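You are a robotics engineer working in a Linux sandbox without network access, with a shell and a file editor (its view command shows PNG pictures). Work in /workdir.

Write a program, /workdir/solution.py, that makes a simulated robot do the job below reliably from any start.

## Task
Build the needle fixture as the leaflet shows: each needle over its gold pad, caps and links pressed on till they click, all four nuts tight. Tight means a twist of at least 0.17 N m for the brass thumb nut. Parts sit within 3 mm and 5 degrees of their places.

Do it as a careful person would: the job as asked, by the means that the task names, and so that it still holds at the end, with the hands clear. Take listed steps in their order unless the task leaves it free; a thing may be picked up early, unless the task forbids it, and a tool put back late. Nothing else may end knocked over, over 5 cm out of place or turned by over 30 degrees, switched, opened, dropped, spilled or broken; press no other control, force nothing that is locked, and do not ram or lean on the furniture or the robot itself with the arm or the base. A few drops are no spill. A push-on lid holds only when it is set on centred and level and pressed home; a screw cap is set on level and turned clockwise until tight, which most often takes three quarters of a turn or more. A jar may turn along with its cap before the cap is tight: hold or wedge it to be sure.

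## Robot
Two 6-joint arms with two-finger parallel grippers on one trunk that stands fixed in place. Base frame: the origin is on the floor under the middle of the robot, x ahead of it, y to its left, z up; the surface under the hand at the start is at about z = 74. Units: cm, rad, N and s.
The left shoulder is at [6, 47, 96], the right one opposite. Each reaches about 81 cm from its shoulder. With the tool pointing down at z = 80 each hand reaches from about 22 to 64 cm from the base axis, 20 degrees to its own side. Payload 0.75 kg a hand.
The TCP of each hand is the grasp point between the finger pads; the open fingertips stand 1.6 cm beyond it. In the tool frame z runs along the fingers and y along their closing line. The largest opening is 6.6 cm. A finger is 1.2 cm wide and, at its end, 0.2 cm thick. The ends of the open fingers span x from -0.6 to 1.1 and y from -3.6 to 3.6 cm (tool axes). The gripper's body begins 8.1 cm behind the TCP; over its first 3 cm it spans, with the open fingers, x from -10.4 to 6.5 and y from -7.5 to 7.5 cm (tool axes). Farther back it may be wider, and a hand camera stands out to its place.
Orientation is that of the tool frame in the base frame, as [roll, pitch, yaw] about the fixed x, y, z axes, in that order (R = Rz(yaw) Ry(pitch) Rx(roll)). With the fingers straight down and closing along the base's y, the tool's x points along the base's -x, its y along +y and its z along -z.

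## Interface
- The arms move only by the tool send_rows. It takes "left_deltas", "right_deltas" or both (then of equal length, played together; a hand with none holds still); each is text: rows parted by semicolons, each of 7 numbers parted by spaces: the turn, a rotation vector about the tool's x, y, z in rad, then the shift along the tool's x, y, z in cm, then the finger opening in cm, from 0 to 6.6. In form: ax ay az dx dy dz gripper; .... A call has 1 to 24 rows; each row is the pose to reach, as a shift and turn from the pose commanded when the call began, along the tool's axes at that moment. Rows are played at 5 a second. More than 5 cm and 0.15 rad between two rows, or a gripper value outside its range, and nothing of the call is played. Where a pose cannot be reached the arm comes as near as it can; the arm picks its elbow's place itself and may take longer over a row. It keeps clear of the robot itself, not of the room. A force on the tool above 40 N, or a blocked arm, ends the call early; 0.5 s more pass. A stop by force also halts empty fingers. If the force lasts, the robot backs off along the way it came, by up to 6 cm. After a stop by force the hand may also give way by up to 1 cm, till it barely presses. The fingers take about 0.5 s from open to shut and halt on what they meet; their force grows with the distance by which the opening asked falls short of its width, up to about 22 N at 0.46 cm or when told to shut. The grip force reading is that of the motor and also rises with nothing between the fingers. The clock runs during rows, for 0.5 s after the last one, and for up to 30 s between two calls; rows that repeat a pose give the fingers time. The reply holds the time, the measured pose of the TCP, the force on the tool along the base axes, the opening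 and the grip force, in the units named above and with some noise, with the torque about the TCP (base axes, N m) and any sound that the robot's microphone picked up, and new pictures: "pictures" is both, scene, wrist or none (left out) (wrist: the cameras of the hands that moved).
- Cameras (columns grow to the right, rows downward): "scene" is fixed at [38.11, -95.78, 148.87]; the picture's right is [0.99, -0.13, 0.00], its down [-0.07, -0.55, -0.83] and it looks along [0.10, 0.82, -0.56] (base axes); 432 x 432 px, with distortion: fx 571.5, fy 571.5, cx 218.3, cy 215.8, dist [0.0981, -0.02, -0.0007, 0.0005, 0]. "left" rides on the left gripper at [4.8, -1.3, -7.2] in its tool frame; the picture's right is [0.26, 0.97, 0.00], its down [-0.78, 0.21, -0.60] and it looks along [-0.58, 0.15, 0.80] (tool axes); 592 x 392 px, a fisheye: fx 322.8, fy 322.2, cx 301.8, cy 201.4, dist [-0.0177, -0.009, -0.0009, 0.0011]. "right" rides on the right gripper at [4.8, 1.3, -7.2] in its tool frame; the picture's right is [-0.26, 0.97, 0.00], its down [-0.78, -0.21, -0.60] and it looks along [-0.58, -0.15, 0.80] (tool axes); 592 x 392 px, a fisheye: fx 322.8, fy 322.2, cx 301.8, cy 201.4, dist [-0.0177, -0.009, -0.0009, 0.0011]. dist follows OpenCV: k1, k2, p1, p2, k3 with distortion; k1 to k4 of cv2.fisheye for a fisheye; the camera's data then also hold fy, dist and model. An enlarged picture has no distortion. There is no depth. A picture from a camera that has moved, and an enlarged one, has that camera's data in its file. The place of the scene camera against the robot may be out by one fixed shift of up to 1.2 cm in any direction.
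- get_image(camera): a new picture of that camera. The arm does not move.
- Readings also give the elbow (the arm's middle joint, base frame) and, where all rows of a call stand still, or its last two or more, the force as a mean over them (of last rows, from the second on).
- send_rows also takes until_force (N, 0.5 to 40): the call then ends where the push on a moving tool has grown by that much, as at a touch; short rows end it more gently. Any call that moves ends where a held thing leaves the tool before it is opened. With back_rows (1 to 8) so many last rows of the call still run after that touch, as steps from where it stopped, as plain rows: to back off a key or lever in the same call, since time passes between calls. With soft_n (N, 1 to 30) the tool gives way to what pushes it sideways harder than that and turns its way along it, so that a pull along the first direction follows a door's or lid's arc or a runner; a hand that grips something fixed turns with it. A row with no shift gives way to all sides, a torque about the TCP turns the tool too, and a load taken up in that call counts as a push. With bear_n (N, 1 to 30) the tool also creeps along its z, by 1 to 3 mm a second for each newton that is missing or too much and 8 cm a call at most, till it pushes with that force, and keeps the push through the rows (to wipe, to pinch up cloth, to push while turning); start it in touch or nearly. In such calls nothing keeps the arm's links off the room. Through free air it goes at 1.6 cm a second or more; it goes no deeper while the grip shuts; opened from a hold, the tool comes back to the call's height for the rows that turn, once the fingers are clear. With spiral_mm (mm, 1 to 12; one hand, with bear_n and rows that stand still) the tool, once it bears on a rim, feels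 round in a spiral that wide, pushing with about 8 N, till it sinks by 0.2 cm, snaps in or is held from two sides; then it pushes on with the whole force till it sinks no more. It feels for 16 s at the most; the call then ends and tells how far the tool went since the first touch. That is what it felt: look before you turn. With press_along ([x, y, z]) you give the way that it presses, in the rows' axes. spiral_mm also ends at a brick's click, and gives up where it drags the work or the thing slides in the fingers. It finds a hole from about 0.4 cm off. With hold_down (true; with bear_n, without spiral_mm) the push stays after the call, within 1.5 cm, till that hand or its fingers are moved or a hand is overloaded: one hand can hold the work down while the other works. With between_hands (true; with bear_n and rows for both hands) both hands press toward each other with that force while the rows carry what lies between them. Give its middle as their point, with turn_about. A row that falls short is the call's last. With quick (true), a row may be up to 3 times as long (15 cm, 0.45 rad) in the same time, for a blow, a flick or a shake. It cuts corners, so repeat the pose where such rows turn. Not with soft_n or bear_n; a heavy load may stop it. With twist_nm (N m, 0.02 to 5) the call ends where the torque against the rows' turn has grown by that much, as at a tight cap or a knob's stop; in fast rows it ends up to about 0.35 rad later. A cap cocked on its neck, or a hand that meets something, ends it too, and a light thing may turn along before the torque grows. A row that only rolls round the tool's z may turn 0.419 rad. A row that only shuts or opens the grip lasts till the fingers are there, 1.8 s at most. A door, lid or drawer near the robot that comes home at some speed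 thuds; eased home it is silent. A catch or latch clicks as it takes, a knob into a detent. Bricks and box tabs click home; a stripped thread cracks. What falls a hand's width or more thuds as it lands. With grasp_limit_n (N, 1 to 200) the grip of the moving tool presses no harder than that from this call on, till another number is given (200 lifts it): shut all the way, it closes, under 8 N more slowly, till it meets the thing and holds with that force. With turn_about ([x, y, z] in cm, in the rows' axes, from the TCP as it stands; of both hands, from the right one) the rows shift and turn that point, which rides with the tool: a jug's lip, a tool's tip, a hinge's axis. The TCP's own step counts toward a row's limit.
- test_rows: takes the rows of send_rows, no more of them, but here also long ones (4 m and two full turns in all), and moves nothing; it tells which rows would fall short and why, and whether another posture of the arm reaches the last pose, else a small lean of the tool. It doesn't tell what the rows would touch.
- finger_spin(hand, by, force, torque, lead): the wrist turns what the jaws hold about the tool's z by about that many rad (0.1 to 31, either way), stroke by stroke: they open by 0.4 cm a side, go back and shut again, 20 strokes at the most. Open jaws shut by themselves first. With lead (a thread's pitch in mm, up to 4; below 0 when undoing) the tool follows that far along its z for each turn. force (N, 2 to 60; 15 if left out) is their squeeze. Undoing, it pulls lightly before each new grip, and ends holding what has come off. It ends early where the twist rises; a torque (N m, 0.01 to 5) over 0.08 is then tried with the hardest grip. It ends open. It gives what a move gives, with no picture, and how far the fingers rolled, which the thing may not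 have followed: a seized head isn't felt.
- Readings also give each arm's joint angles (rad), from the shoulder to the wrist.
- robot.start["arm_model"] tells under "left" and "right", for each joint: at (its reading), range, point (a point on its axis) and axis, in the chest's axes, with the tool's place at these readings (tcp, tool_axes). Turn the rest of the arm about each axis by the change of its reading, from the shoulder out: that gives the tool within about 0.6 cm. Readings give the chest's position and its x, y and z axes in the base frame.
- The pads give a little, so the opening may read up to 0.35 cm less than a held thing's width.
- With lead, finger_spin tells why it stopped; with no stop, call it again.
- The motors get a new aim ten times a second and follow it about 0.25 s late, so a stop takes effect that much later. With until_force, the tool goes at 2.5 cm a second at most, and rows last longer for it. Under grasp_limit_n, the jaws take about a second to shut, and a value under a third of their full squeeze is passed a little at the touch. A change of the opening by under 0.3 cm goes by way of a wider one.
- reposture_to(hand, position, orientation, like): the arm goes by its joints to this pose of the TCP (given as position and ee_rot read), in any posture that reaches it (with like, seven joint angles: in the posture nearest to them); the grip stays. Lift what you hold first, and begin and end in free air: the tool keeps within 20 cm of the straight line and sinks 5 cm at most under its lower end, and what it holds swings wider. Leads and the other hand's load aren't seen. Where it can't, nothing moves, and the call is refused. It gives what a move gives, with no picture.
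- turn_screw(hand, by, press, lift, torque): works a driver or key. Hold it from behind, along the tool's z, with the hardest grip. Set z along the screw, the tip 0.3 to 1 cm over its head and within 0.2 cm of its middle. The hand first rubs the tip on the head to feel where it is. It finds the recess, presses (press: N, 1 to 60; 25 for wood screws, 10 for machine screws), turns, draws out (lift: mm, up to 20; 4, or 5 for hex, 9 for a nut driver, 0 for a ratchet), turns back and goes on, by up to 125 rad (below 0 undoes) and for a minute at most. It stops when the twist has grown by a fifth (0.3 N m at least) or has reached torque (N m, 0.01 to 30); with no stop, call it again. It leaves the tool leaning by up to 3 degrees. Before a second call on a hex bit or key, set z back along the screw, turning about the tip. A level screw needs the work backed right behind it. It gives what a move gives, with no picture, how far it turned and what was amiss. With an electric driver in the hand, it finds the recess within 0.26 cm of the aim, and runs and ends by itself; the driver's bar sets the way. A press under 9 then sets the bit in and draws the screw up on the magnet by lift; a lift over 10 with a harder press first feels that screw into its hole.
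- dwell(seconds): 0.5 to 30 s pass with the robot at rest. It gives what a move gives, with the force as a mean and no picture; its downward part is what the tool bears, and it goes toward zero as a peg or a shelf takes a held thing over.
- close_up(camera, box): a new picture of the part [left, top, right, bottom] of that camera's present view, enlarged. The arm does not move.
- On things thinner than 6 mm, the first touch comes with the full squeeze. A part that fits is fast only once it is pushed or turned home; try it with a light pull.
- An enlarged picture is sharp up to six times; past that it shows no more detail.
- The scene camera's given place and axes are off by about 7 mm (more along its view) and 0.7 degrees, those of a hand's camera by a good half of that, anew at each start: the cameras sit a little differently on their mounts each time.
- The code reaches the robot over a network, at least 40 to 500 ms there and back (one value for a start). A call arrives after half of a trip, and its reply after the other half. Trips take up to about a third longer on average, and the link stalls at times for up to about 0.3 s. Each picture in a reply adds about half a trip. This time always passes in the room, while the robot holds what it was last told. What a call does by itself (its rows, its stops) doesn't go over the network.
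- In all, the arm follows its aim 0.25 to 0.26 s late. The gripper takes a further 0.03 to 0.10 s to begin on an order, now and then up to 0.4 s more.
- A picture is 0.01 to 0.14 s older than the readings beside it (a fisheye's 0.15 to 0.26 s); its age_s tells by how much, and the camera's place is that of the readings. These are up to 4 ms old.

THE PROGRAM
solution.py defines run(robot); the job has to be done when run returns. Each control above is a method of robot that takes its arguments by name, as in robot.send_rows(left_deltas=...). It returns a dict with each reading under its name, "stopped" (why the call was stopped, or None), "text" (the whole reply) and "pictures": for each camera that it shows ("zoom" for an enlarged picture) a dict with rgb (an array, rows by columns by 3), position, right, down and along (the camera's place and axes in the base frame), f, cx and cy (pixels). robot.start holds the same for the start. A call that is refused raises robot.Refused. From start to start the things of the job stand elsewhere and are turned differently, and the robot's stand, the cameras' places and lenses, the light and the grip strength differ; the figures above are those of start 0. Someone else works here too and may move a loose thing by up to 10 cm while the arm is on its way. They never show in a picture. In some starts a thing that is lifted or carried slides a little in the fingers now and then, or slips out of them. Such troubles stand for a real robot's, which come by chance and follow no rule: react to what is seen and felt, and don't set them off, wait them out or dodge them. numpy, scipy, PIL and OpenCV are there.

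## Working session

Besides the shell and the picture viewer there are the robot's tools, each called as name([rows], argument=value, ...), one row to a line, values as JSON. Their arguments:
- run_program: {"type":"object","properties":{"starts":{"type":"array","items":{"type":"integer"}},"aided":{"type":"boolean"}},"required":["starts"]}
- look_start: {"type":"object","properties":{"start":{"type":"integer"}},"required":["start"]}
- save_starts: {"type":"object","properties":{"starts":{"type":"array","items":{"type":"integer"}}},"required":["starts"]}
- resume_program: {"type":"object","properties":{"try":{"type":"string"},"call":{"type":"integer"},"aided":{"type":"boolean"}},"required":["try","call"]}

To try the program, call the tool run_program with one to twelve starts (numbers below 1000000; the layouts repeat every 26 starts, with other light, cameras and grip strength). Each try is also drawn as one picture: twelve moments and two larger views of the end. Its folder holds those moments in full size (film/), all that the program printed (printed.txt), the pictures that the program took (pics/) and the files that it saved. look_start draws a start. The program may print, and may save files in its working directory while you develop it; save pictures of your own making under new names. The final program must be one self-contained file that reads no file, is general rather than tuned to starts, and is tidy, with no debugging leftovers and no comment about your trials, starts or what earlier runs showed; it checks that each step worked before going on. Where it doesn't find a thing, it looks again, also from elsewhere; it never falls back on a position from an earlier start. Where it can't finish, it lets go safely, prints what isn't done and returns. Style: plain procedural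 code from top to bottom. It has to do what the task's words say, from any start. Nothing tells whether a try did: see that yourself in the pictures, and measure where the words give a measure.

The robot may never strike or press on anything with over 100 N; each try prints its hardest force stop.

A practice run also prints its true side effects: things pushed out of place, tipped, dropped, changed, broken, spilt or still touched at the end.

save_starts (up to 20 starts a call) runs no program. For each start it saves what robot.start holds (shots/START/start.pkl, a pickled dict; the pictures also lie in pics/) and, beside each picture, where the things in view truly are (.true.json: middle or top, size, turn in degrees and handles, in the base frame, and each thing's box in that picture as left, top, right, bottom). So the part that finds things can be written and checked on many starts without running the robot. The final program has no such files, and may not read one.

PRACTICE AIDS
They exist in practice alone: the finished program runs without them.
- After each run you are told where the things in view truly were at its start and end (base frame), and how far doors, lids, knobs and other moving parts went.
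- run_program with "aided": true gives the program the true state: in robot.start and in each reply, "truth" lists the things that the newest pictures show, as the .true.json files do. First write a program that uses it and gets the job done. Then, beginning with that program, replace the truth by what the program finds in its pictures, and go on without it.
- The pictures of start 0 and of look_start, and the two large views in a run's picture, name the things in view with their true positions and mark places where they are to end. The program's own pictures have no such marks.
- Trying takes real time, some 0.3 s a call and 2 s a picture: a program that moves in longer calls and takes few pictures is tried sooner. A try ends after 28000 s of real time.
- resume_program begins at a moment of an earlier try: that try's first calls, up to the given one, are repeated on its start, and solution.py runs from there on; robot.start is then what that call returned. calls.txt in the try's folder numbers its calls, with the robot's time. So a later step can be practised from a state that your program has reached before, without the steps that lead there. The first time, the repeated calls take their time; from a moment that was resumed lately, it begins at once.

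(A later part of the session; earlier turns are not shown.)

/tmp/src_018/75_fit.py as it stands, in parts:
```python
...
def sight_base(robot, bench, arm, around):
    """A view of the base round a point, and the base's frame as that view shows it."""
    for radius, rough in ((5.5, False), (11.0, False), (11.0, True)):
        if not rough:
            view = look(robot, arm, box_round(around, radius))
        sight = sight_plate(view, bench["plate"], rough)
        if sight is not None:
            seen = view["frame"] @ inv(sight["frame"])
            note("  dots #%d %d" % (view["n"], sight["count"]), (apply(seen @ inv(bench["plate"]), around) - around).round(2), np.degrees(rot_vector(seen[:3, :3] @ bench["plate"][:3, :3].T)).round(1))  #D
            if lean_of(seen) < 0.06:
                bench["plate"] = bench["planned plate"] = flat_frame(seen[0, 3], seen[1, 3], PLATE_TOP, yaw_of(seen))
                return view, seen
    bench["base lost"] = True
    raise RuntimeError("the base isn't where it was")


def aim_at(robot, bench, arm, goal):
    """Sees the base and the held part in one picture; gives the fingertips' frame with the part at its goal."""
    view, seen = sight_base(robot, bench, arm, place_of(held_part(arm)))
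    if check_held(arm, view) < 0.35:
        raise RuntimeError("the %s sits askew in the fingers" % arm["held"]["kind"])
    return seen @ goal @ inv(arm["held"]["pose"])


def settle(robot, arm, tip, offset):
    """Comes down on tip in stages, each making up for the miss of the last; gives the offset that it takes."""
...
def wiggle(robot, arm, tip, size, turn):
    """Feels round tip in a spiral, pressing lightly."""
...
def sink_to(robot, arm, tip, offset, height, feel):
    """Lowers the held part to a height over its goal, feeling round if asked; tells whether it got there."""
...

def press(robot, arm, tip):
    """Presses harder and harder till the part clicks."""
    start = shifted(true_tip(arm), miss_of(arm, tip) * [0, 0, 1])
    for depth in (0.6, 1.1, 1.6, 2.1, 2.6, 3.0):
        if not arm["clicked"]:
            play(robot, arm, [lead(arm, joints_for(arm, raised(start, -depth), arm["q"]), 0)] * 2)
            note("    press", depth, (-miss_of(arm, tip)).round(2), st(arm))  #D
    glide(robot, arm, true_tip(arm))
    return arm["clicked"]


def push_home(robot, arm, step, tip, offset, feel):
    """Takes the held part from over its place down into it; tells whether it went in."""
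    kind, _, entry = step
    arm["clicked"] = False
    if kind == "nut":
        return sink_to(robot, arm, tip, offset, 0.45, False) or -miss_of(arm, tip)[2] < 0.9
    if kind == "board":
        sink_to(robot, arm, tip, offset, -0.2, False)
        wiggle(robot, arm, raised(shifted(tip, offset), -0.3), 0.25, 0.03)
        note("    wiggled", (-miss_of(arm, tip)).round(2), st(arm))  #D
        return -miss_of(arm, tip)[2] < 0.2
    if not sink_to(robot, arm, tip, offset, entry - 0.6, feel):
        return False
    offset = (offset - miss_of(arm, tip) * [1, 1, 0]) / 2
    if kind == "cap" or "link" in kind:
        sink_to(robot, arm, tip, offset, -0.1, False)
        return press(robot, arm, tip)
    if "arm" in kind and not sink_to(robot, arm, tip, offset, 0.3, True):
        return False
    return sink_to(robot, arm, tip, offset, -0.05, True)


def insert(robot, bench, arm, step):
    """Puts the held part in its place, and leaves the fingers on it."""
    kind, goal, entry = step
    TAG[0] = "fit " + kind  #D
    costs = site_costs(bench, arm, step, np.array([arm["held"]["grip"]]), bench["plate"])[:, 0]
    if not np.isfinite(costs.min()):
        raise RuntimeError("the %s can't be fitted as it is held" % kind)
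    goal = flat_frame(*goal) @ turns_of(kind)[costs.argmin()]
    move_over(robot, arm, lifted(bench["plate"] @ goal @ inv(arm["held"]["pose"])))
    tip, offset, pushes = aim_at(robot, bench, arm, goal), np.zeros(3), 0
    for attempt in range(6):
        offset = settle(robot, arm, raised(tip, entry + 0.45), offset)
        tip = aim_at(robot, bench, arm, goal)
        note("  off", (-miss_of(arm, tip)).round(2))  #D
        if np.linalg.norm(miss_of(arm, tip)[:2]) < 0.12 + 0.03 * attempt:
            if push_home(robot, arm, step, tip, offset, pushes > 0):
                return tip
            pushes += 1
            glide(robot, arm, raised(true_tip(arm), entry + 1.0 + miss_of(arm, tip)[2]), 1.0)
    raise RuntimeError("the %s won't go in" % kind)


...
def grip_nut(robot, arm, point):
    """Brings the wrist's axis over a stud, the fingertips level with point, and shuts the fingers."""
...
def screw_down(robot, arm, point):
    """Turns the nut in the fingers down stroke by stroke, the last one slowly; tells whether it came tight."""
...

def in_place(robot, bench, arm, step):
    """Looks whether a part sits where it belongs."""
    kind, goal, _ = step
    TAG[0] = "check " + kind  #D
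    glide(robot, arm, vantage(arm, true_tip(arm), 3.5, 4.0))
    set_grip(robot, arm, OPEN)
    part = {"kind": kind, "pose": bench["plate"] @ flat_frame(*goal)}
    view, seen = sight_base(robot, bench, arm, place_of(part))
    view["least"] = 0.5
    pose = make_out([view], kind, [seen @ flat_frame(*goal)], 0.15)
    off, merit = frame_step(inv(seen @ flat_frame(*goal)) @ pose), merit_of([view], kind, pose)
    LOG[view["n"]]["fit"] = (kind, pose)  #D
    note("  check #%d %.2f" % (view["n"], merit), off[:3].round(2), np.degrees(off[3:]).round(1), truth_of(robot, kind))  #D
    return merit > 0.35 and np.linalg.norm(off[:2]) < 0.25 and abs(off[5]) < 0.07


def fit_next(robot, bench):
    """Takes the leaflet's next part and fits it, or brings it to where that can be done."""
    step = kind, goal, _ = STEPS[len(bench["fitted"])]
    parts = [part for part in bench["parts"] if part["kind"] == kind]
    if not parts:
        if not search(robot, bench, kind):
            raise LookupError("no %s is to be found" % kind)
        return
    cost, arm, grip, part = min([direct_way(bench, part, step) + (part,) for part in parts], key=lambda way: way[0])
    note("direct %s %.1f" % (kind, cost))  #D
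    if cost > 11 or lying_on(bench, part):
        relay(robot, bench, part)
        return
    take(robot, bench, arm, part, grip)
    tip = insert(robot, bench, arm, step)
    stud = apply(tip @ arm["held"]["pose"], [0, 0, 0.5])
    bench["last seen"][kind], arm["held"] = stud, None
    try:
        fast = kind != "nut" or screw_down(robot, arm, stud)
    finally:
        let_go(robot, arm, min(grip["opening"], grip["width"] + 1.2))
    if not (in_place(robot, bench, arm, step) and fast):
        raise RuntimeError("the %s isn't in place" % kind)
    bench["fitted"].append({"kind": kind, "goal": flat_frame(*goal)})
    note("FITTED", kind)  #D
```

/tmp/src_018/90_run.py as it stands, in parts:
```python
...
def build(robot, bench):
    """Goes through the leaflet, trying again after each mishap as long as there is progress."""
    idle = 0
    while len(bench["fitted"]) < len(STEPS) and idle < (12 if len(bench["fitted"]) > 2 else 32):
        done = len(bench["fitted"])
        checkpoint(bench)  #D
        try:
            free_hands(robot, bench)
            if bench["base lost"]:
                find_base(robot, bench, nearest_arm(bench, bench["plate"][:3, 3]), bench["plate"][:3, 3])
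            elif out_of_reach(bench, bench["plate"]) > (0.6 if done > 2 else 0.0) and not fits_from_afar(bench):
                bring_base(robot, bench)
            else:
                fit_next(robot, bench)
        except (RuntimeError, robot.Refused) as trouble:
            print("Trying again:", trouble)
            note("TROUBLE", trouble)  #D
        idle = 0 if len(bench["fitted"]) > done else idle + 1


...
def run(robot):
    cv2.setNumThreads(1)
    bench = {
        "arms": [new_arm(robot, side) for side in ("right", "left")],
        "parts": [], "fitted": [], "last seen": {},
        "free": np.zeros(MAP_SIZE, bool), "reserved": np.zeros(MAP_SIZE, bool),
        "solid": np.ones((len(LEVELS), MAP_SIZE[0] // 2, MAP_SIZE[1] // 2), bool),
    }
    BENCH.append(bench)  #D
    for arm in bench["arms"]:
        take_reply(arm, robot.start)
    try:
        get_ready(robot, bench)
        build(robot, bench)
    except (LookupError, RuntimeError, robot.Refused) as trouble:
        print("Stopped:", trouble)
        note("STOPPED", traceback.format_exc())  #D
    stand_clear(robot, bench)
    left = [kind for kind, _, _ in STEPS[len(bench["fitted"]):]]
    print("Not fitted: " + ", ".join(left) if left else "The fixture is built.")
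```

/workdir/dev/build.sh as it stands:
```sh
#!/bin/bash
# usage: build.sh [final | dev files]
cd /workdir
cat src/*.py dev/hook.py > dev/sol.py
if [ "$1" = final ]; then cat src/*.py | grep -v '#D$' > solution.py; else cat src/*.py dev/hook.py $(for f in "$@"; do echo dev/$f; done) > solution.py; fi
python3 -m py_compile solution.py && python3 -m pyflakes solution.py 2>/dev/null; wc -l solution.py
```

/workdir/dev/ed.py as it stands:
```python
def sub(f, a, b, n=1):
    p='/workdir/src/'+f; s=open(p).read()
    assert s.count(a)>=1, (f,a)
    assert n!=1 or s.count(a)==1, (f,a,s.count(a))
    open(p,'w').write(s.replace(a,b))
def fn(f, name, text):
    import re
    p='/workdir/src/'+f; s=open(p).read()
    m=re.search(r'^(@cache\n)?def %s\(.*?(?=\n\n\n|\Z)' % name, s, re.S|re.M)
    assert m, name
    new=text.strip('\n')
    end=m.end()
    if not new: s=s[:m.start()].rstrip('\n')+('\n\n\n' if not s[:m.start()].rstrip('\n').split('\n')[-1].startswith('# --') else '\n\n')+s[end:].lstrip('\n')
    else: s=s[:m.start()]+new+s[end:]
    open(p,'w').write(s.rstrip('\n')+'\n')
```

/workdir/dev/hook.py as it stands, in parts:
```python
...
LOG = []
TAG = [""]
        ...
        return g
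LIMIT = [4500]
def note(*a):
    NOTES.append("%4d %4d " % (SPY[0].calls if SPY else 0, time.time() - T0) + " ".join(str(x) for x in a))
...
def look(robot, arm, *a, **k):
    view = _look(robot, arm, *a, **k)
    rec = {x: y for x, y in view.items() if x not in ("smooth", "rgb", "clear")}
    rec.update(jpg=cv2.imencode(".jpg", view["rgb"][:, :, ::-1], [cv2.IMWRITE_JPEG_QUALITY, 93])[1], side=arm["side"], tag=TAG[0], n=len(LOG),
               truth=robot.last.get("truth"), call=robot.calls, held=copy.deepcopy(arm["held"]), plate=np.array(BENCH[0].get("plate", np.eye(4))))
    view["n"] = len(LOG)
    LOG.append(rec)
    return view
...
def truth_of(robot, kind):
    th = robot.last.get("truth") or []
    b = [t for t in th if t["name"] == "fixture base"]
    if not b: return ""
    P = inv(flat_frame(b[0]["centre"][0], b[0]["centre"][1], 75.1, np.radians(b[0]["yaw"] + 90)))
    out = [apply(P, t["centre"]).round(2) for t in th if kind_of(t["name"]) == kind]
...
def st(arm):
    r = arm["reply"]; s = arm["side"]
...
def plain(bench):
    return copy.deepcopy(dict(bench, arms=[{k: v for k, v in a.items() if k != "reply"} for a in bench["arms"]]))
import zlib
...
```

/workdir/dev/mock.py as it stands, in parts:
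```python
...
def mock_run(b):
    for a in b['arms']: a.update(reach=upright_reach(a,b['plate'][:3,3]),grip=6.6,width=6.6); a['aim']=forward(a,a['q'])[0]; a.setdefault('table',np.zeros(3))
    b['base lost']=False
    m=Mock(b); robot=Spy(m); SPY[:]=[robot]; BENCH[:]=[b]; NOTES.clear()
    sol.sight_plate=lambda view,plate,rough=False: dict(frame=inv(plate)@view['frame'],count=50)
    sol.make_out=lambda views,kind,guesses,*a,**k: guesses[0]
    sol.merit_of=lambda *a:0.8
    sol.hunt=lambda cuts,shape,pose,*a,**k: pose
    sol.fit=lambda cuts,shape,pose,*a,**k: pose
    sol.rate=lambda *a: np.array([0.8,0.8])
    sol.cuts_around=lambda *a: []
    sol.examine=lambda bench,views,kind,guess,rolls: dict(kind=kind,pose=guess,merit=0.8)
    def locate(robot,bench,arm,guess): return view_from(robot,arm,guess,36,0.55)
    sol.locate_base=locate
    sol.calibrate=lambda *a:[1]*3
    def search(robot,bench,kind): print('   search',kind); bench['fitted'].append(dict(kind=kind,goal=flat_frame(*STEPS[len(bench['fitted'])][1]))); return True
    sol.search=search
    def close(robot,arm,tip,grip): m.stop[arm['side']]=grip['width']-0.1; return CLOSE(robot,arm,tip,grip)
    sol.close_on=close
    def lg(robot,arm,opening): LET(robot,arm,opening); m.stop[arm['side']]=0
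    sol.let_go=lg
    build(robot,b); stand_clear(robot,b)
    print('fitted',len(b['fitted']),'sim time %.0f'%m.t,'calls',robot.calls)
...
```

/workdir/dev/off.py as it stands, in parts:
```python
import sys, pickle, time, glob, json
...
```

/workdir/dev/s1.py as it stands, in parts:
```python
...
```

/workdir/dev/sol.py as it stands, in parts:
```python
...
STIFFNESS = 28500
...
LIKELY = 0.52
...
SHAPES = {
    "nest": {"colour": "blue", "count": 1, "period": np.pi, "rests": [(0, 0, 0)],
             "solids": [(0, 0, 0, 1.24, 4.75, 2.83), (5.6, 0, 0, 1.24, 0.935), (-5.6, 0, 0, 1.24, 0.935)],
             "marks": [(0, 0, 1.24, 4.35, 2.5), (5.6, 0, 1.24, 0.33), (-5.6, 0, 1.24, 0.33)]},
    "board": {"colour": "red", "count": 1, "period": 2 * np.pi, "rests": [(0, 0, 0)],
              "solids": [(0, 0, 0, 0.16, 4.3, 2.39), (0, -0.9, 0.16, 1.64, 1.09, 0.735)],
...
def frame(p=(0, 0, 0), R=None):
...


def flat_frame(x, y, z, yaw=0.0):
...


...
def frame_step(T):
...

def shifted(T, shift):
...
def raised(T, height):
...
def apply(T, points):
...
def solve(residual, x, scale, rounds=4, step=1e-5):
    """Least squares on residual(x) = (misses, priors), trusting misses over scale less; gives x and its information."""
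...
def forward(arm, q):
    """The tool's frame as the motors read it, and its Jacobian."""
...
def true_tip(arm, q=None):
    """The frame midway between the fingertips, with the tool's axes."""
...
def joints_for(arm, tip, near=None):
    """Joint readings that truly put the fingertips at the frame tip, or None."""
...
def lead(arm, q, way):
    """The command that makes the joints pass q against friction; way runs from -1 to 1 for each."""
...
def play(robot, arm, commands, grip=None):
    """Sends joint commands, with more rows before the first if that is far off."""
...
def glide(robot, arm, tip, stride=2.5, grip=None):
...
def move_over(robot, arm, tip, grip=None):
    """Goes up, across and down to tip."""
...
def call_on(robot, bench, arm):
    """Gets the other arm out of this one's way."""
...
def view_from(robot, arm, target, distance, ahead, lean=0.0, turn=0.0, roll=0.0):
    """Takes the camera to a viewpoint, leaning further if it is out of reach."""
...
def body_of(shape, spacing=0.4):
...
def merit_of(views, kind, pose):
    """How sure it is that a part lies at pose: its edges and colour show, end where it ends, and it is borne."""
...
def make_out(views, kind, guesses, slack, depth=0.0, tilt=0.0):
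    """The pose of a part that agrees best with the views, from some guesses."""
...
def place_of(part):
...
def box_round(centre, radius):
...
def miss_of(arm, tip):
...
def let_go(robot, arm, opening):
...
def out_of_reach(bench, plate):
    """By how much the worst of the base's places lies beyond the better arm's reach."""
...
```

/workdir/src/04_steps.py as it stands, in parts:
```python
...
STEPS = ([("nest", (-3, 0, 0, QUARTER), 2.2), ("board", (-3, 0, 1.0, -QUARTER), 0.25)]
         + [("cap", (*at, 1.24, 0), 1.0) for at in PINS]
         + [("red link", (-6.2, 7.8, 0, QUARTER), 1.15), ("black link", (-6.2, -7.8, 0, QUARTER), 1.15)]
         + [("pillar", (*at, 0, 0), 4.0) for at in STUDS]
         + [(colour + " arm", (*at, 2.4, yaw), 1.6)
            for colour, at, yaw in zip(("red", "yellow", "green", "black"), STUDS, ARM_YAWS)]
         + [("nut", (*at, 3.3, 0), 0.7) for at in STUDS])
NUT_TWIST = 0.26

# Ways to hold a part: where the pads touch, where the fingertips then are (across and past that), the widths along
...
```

```bash
cd /workdir; grep -h "check #" runs/018*/notes.txt | cut -c1-140 | sort -k6 | head -40; grep -n -B14 -A1 "FITTED board" runs/018_start0/notes.txt | cut -c1-150; python3 dev/s1.py 500 3 018/0:46:1.5 018/5:44:1.5 018/3:61:1.5; grep -i -E "board|nest" runs/018_start0/*.txt | grep -v notes | cut -c1-300 | head
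```

```text
 298 1077   check #75 0.84 [ 0.   -0.    0.02] [-0.6 -0.2  0. ] truth [-2.99 -5.54  2.1 ] [-2.99  5.7   2.1 ]
 122  513   check #44 0.71 [ 0.01  0.04 -0.02] [-0.5  0.4 -0. ] truth [-3.   0.   1.8]
 187  874   check #61 0.90 [ 0.01  0.07 -0.02] [-0.2 -0.3 -0.1] truth [-2.9  0.   1.8]
 115  526   check #44 0.75 [ 0.01 -0.04  0.07] [ 0.2 -0.2  0. ] truth [-3.   0.   0.6]
 270 1115   check #79 0.83 [ 0.02  0.02 -0.01] [ 0.5 -0.4 -0. ] truth [-3.    5.61  2.1 ]
 293 1188   check #83 0.82 [ 0.02 -0.    0.01] [-1.  -0.4  0.1] truth [-3.    5.61  2.1 ] [-2.95 -5.65  2.1 ]
 112  479   check #41 0.80 [ 0.03 -0.02  0.03] [0.  0.2 0.5] truth [-3.   0.   0.6]
 251 1163   check #108 0.76 [ 0.04 -0.03  0.01] [ 0.3 -0.3  0.2] truth [-3.   0.   0.6]
  99  444   check #40 0.84 [ 0.05 -0.02  0.  ] [ 0.  -0.1  0.4] truth [-3.   0.   0.6]
 137  603   check #48 0.86 [ 0.06  0.05 -0.06] [-0.4 -0.2 -0. ] truth [-2.9 -0.1  1.8]
 242  966   check #68 0.90 [-0.    0.01  0.03] [ 0.6 -0.3  0.1] truth [-3.01  5.64  2.1 ]
 245  941   check #67 0.83 [-0.    0.03 -0.02] [ 0.1  0.5 -0. ] truth [-2.96  5.6   2.1 ]
 359 1553   check #129 0.84 [-0.01  0.    0.03] [ 0.  -0.1 -0.2] truth [-3.    5.56  2.1 ]
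 269  998   check #70 0.85 [-0.01  0.01  0.03] [ 0.3 -0.1 -0.1] truth [-2.99  5.7   2.1 ]
 274 1008   check #72 0.88 [-0.01  0.02 -0.01] [-0.2  0.2 -0. ] truth [-2.96 -5.63  2.1 ] [-2.96  5.6   2.1 ]
 286 1235   check #80 0.85 [-0.01  0.04 -0.02] [ 0.7  0.6 -0.2] truth [-3.    5.59  2.1 ]
 381 1614   check #133 0.81 [-0.01 -0.    0.05] [-0.1 -0.  -0.1] truth [-2.92 -5.68  2.1 ] [-3.    5.56  2.1 ]
 332 1183   check #81 0.68 [-0.01 -0.02 -0.09] [-0.3 -0.5  1.7] truth 
 144  686   check #57 0.80 [-0.02  0.03  0.02] [-0.2  0.1  0.1] truth [-3.    0.05  0.6 ]
 278 1242   check #113 0.94 [-0.02  0.07  0.07] [ 0.1 -0.5  0. ] truth [-2.9  0.1  1.8]
 317 1191   check #92 0.89 [-0.02 -0.02 -0.05] [-0.8  0.6 -0.1] truth [-3.04 -5.56  2.1 ] [-3.01  5.64  2.1 ]
 358 1298   check #100 0.61 [-0.03 -0.07  0.16] [ 0.3 -0.2  0.3] truth 
 139  564   check #46 0.38 [-0.06 -0.04  0.17] [ 0.4  0.3 -0.2] truth [-2.8  0.   1.9]
 183  804   check #63 0.64 [-0.09  0.09 -0.05] [-0.1 -0.2  0.1] truth [-3.    0.15  1.8 ]
 544 1899   check #130 0.48 [-0.12  0.05 -0.02] [ 0.3 -0.7 -0.1] truth 
 141  748   check #53 0.81 [-0.16  0.05  0.11] [0.1 0.3 0. ] truth [-3.   0.   0.6]
 309 1311   check #84 0.80 [0.   0.   0.01] [-0.4  0.   0.1] truth [-3.01 -5.55  2.1 ] [-3.    5.59  2.1 ]
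45- 126  521     settle [-0.03  0.02  0.07]
46- 127  522     settle [0.2  0.15 0.2 ]
47- 128  526   dots #44 10 [-0.01  0.03 -0.  ] [ 0.   0.  -0.1]
48- 128  526   in hand #44 0.87 0.87 w 2.11 [ 0.04 -0.01 -0.06 -0.3   0.3  -0.1 ] [ 0.03 -0.01 -0.04 -0.2   0.3  -0.1 ]
49- 128  526   off [-0.23 -0.18  0.55]
50- 130  530     settle [-0.16 -0.1  -0.3 ]
51- 131  532     settle [0.03 0.05 0.13]
52- 132  536   dots #45 10 [ 0.03 -0.01  0.02] [-0.1 -0.   0. ]
53- 132  537   in hand #45 0.84 0.86 w 2.11 [ 0.01 -0.    0.    0.1   0.3  -0.1 ] [-0.   -0.    0.02  0.1   0.1  -0.  ]
54- 132  537   off [-0.04 -0.03  0.55]
55- 133  540     sink to -0.20 [0.25 0.04 0.11] w 2.11 F [8. 9. 5.] Mz -0.11 
56- 134  551     wiggled [ 0.1  -0.02  0.08] w 2.11 F [-6. -8. -0.] Mz 0.05 
57- 139  563   dots #46 27 [-0.01  0.    0.  ] [-0. -0.  0.]
58- 139  564   check #46 0.38 [-0.06 -0.04  0.17] [ 0.4  0.3 -0.2] truth [-2.8  0.   1.9]
59: 139  564 FITTED board
60- 139  566 drag plan 11.6 right 20 [ 42.1 -13.9] -16 ['cap', 'pillar', 'pillar', 'nut', 'nut', 'nut']
```

View /workdir/pics/m.png

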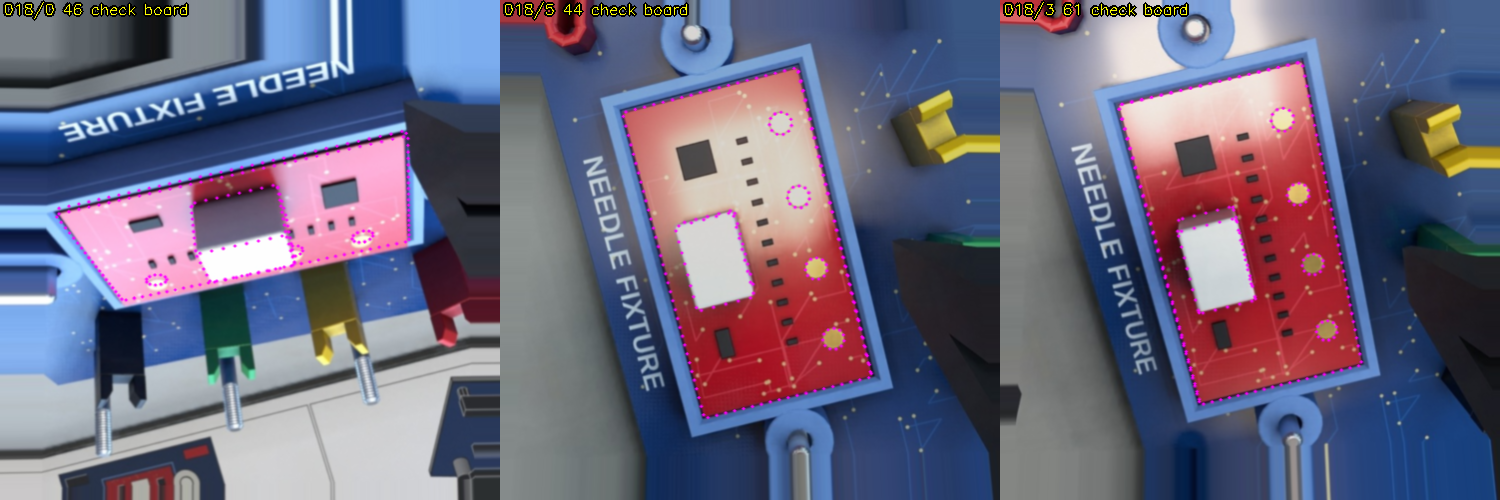

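```bash
cd /workdir/dev; python3 - <<'EOF'
from ed import *
fn('75_fit.py','press','''
def press(robot, arm, tip):
    """Presses straight down toward tip, harder and harder, till a click is heard."""
    for force in (8, 14, 19, 23, 27, 31):
        if not arm["clicked"]:
            q = joints_for(arm, shifted(tip, miss_of(arm, tip) * [0, 0, -1]), arm["q"])
            J = forward(arm, q)[1]
            way = np.sign(np.linalg.solve(J, [0, 0, -1, 0, 0, 0])) * [0, 1, 1, 0, 0, 0]
            play(robot, arm, [lead(arm, q, way) - J[2] * force / STIFFNESS] * 3)
            note("    press", force, (-miss_of(arm, tip)).round(2), st(arm))  #D
    play(robot, arm, [lead(arm, arm["q"], 0)] * 2)
''')
fn('75_fit.py','push_home','''
def push_home(robot, arm, step, tip, offset, feel):
    """Takes the held part from over its place down into it; tells whether it went in."""
    kind, _, entry = step
    if kind == "nut":
        return sink_to(robot, arm, tip, offset, 0.45, False) or -miss_of(arm, tip)[2] < 0.9
    if kind == "board":
        sink_to(robot, arm, tip, offset, -0.2, False)
        wiggle(robot, arm, raised(shifted(tip, offset), -0.3), 0.45, 0.03)
        note("    wiggled", (-miss_of(arm, tip)).round(2), st(arm))  #D
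        return -miss_of(arm, tip)[2] < 0.2
    if not sink_to(robot, arm, tip, offset, entry - 0.6, feel):
        return False
    if kind in SNAPS:
        press(robot, arm, shifted(tip, miss_of(arm, tip) * [-0.5, -0.5, 0]))
        return True
    offset = (offset - miss_of(arm, tip) * [1, 1, 0]) / 2
    if "arm" in kind and not sink_to(robot, arm, tip, offset, 0.3, True):
        return False
    return sink_to(robot, arm, tip, offset, -0.05, True)
''')
sub('75_fit.py','''    tip, offset, pushes = aim_at(robot, bench, arm, goal), np.zeros(3), 0
''','''    tip, offset, pushes = aim_at(robot, bench, arm, goal), np.zeros(3), 0
    arm["clicked"] = False
''')
sub('04_steps.py','NUT_TWIST = 0.26\n','SNAPS = ("cap", "red link", "black link")\nNUT_TWIST = 0.26\n')
fn('75_fit.py','in_place','''
def in_place(robot, bench, arm, step):
    """Looks from above whether a part sits where it belongs; one that is seen beside its place is loose again."""
    kind, goal, _ = step
    TAG[0] = "check " + kind  #D
    part = {"kind": kind, "pose": bench["plate"] @ flat_frame(*goal), "merit": 0.0}
    allowed = np.array([0.2, 0.14, 0.04]) + 0.03 * bench["refits"] if kind == "board" else np.array([0.25, 0.25, 0.06])
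    for lean, roll in ((0.0, 0.0), (0.25, 0.3)):
        view_from(robot, arm, place_of(part), 19, 0.3, lean, 0.0, roll)
        view, seen = sight_base(robot, bench, arm, place_of(part))
        view["least"] = 0.5
        pose = make_out([view], kind, [seen @ flat_frame(*goal)], 0.15, 0.2 * (not bench["placed"]["fast"]))
        off, merit = frame_step(inv(seen @ flat_frame(*goal)) @ pose), merit_of([view], kind, pose)
        LOG[view["n"]]["fit"] = (kind, pose)  #D
        note("  check #%d %.2f" % (view["n"], merit), off[:3].round(2), np.degrees(off[3:]).round(1), truth_of(robot, kind))  #D
        if merit > 0.4 and (np.abs(off[[0, 1, 5]]) < allowed).all():
            return True
        if merit > part["merit"]:
            part.update(pose=pose, merit=merit)
    if part["merit"] > LIKELY:
        bench["parts"].append(part)
    return False


def press_on_top(robot, bench, arm, step):
    """Presses on a part that stands in its place with the shut fingertips; tells whether it clicked."""
    kind, goal, _ = step
    top = apply(bench["plate"] @ flat_frame(*goal), [0, 0, body_of(SHAPES[kind])[:, 2].max()])
    tip = frame(top, bench["placed"]["tip"][:3, :3])
    move_over(robot, arm, raised(tip, 2.5), 0.0)
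    settle(robot, arm, raised(tip, 0.9), np.zeros(3))
    press(robot, arm, tip)
    glide(robot, arm, raised(true_tip(arm), 3.0))
    return arm["clicked"]


def tighten_again(robot, bench, arm, step):
    """Takes hold of a nut that stands on its stud and screws it down; tells whether it came tight."""
    stud = apply(bench["plate"] @ flat_frame(*step[1]), [0, 0, 0.5])
    move_over(robot, arm, raised(frame(stud, bench["placed"]["tip"][:3, :3]), 3.0), 3.6)
    try:
        return grip_nut(robot, arm, stud) and screw_down(robot, arm, stud)
    finally:
        let_go(robot, arm, 3.3)


def secure(robot, bench):
    """Checks the part last put in, and presses or screws it home if it isn't yet."""
    step = kind, goal, _ = STEPS[len(bench["fitted"])]
    placed = bench["placed"]
    arm = call_on(robot, bench, placed["arm"])
    if kind in SNAPS and arm["clicked"]:
        placed["fast"] = True
    elif not in_place(robot, bench, arm, step) or placed["tries"] == 3:
        bench.update(placed=None, refits=bench["refits"] + 1)
        raise RuntimeError("the %s isn't in place" % kind)
    if placed["fast"]:
        bench["fitted"].append({"kind": kind, "goal": flat_frame(*goal)})
        bench.update(placed=None, refits=0)
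        note("FITTED", kind)  #D
    else:
        placed["tries"] += 1
        placed["fast"] = (tighten_again if kind == "nut" else press_on_top)(robot, bench, arm, step)
''')
sub('75_fit.py','''    bench["last seen"][kind], arm["held"] = stud, None
    try:
        fast = kind != "nut" or screw_down(robot, arm, stud)
    finally:
        let_go(robot, arm, min(grip["opening"], grip["width"] + 1.2))
    if not (in_place(robot, bench, arm, step) and fast):
        raise RuntimeError("the %s isn't in place" % kind)
    bench["fitted"].append({"kind": kind, "goal": flat_frame(*goal)})
    note("FITTED", kind)  #D''','''    bench["last seen"][kind], arm["held"] = stud, None
    bench["placed"] = {"arm": arm, "tip": tip, "fast": kind not in SNAPS + ("nut",), "tries": 0}
    try:
        if kind == "nut":
            bench["placed"]["fast"] = screw_down(robot, arm, stud)
    finally:
        let_go(robot, arm, min(grip["opening"], grip["width"] + 1.2))''')
sub('75_fit.py','''    step = kind, goal, _ = STEPS[len(bench["fitted"])]
    parts =''','''    step = kind, _, _ = STEPS[len(bench["fitted"])]
    parts =''')
sub('90_run.py','''            elif out_of_reach(''','''            elif bench["placed"]:
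                secure(robot, bench)
            elif out_of_reach(''')
sub('90_run.py','''"last seen": {},''','''"last seen": {}, "placed": None, "refits": 0,''')
sub('90_run.py','idle < (12 if len(bench["fitted"]) > 2 else 32)','idle < (20 if len(bench["fitted"]) > 2 else 40)')
# a wider picture of the base, centred between the part and the base's middle
sub('75_fit.py','''    for radius, rough in ((5.5, False), (11.0, False), (11.0, True)):
        if not rough:
            view = look(robot, arm, box_round(around, radius))''','''    inward = (bench["plate"][:3, 3] - around) * [0.25, 0.25, 0]
    for radius, rough in ((6.0, False), (11.0, False), (11.0, True)):
        if not rough:
            view = look(robot, arm, np.r_[box_round(around, radius - 1.0), box_round(around + inward, radius)])''')
s=open('hook.py').read()
s=s.replace('LIMIT = [4500]','LIMIT = [7000]')
s=s.replace('''dict(bench, arms=[{k: v for k, v in a.items() if k != "reply"} for a in bench["arms"]]))''','''dict(bench, arms=[{k: v for k, v in a.items() if k != "reply"} for a in bench["arms"]], placed=bench.get("placed") and dict(bench["placed"], arm=bench["placed"]["arm"]["side"])))''')
open('hook.py','w').write(s)
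s=open('mock.py').read()
s=s.replace("b['base lost']=False","b.update({'base lost':False,'placed':None,'refits':0})")
open('mock.py','w').write(s)
EOF
cd ..; dev/build.sh; cd dev; python3 mock.py 5 2>&1 | tail -20; grep -c . /tmp/notes_5.txt; grep -E "TROUBLE|FITTED" /tmp/notes_5.txt | cut -c1-100 | tr '\n' ';'
```

```text
2323 solution.py
== 5
fitted 18 sim time 1608 calls 665
cpu 102
481
  20    1 FITTED nest;  40    3 FITTED board; 136   39 FITTED cap; 153   40 FITTED cap; 172   42 FITTED red link; 207   46 FITTED black link; 226   49 FITTED pillar; 245   51 FITTED pillar; 266   54 FITTED pillar; 287   55 FITTED pillar; 326   60 FITTED red arm; 366   66 FITTED yellow arm; 408   71 FITTED green arm; 447   76 FITTED black arm; 490   81 FITTED nut; 547   88 FITTED nut; 604   95 FITTED nut; 664  102 FITTED nut;
```

```bash
cd /workdir; dev/build.sh final; python3 -c "import pyflakes" ; dev/build.sh
```

```text
2194 solution.py
2323 solution.py
Traceback (most recent call last):
  File "<string>", line 1, in <module>
    import pyflakes
ModuleNotFoundError: No module named 'pyflakes'
```

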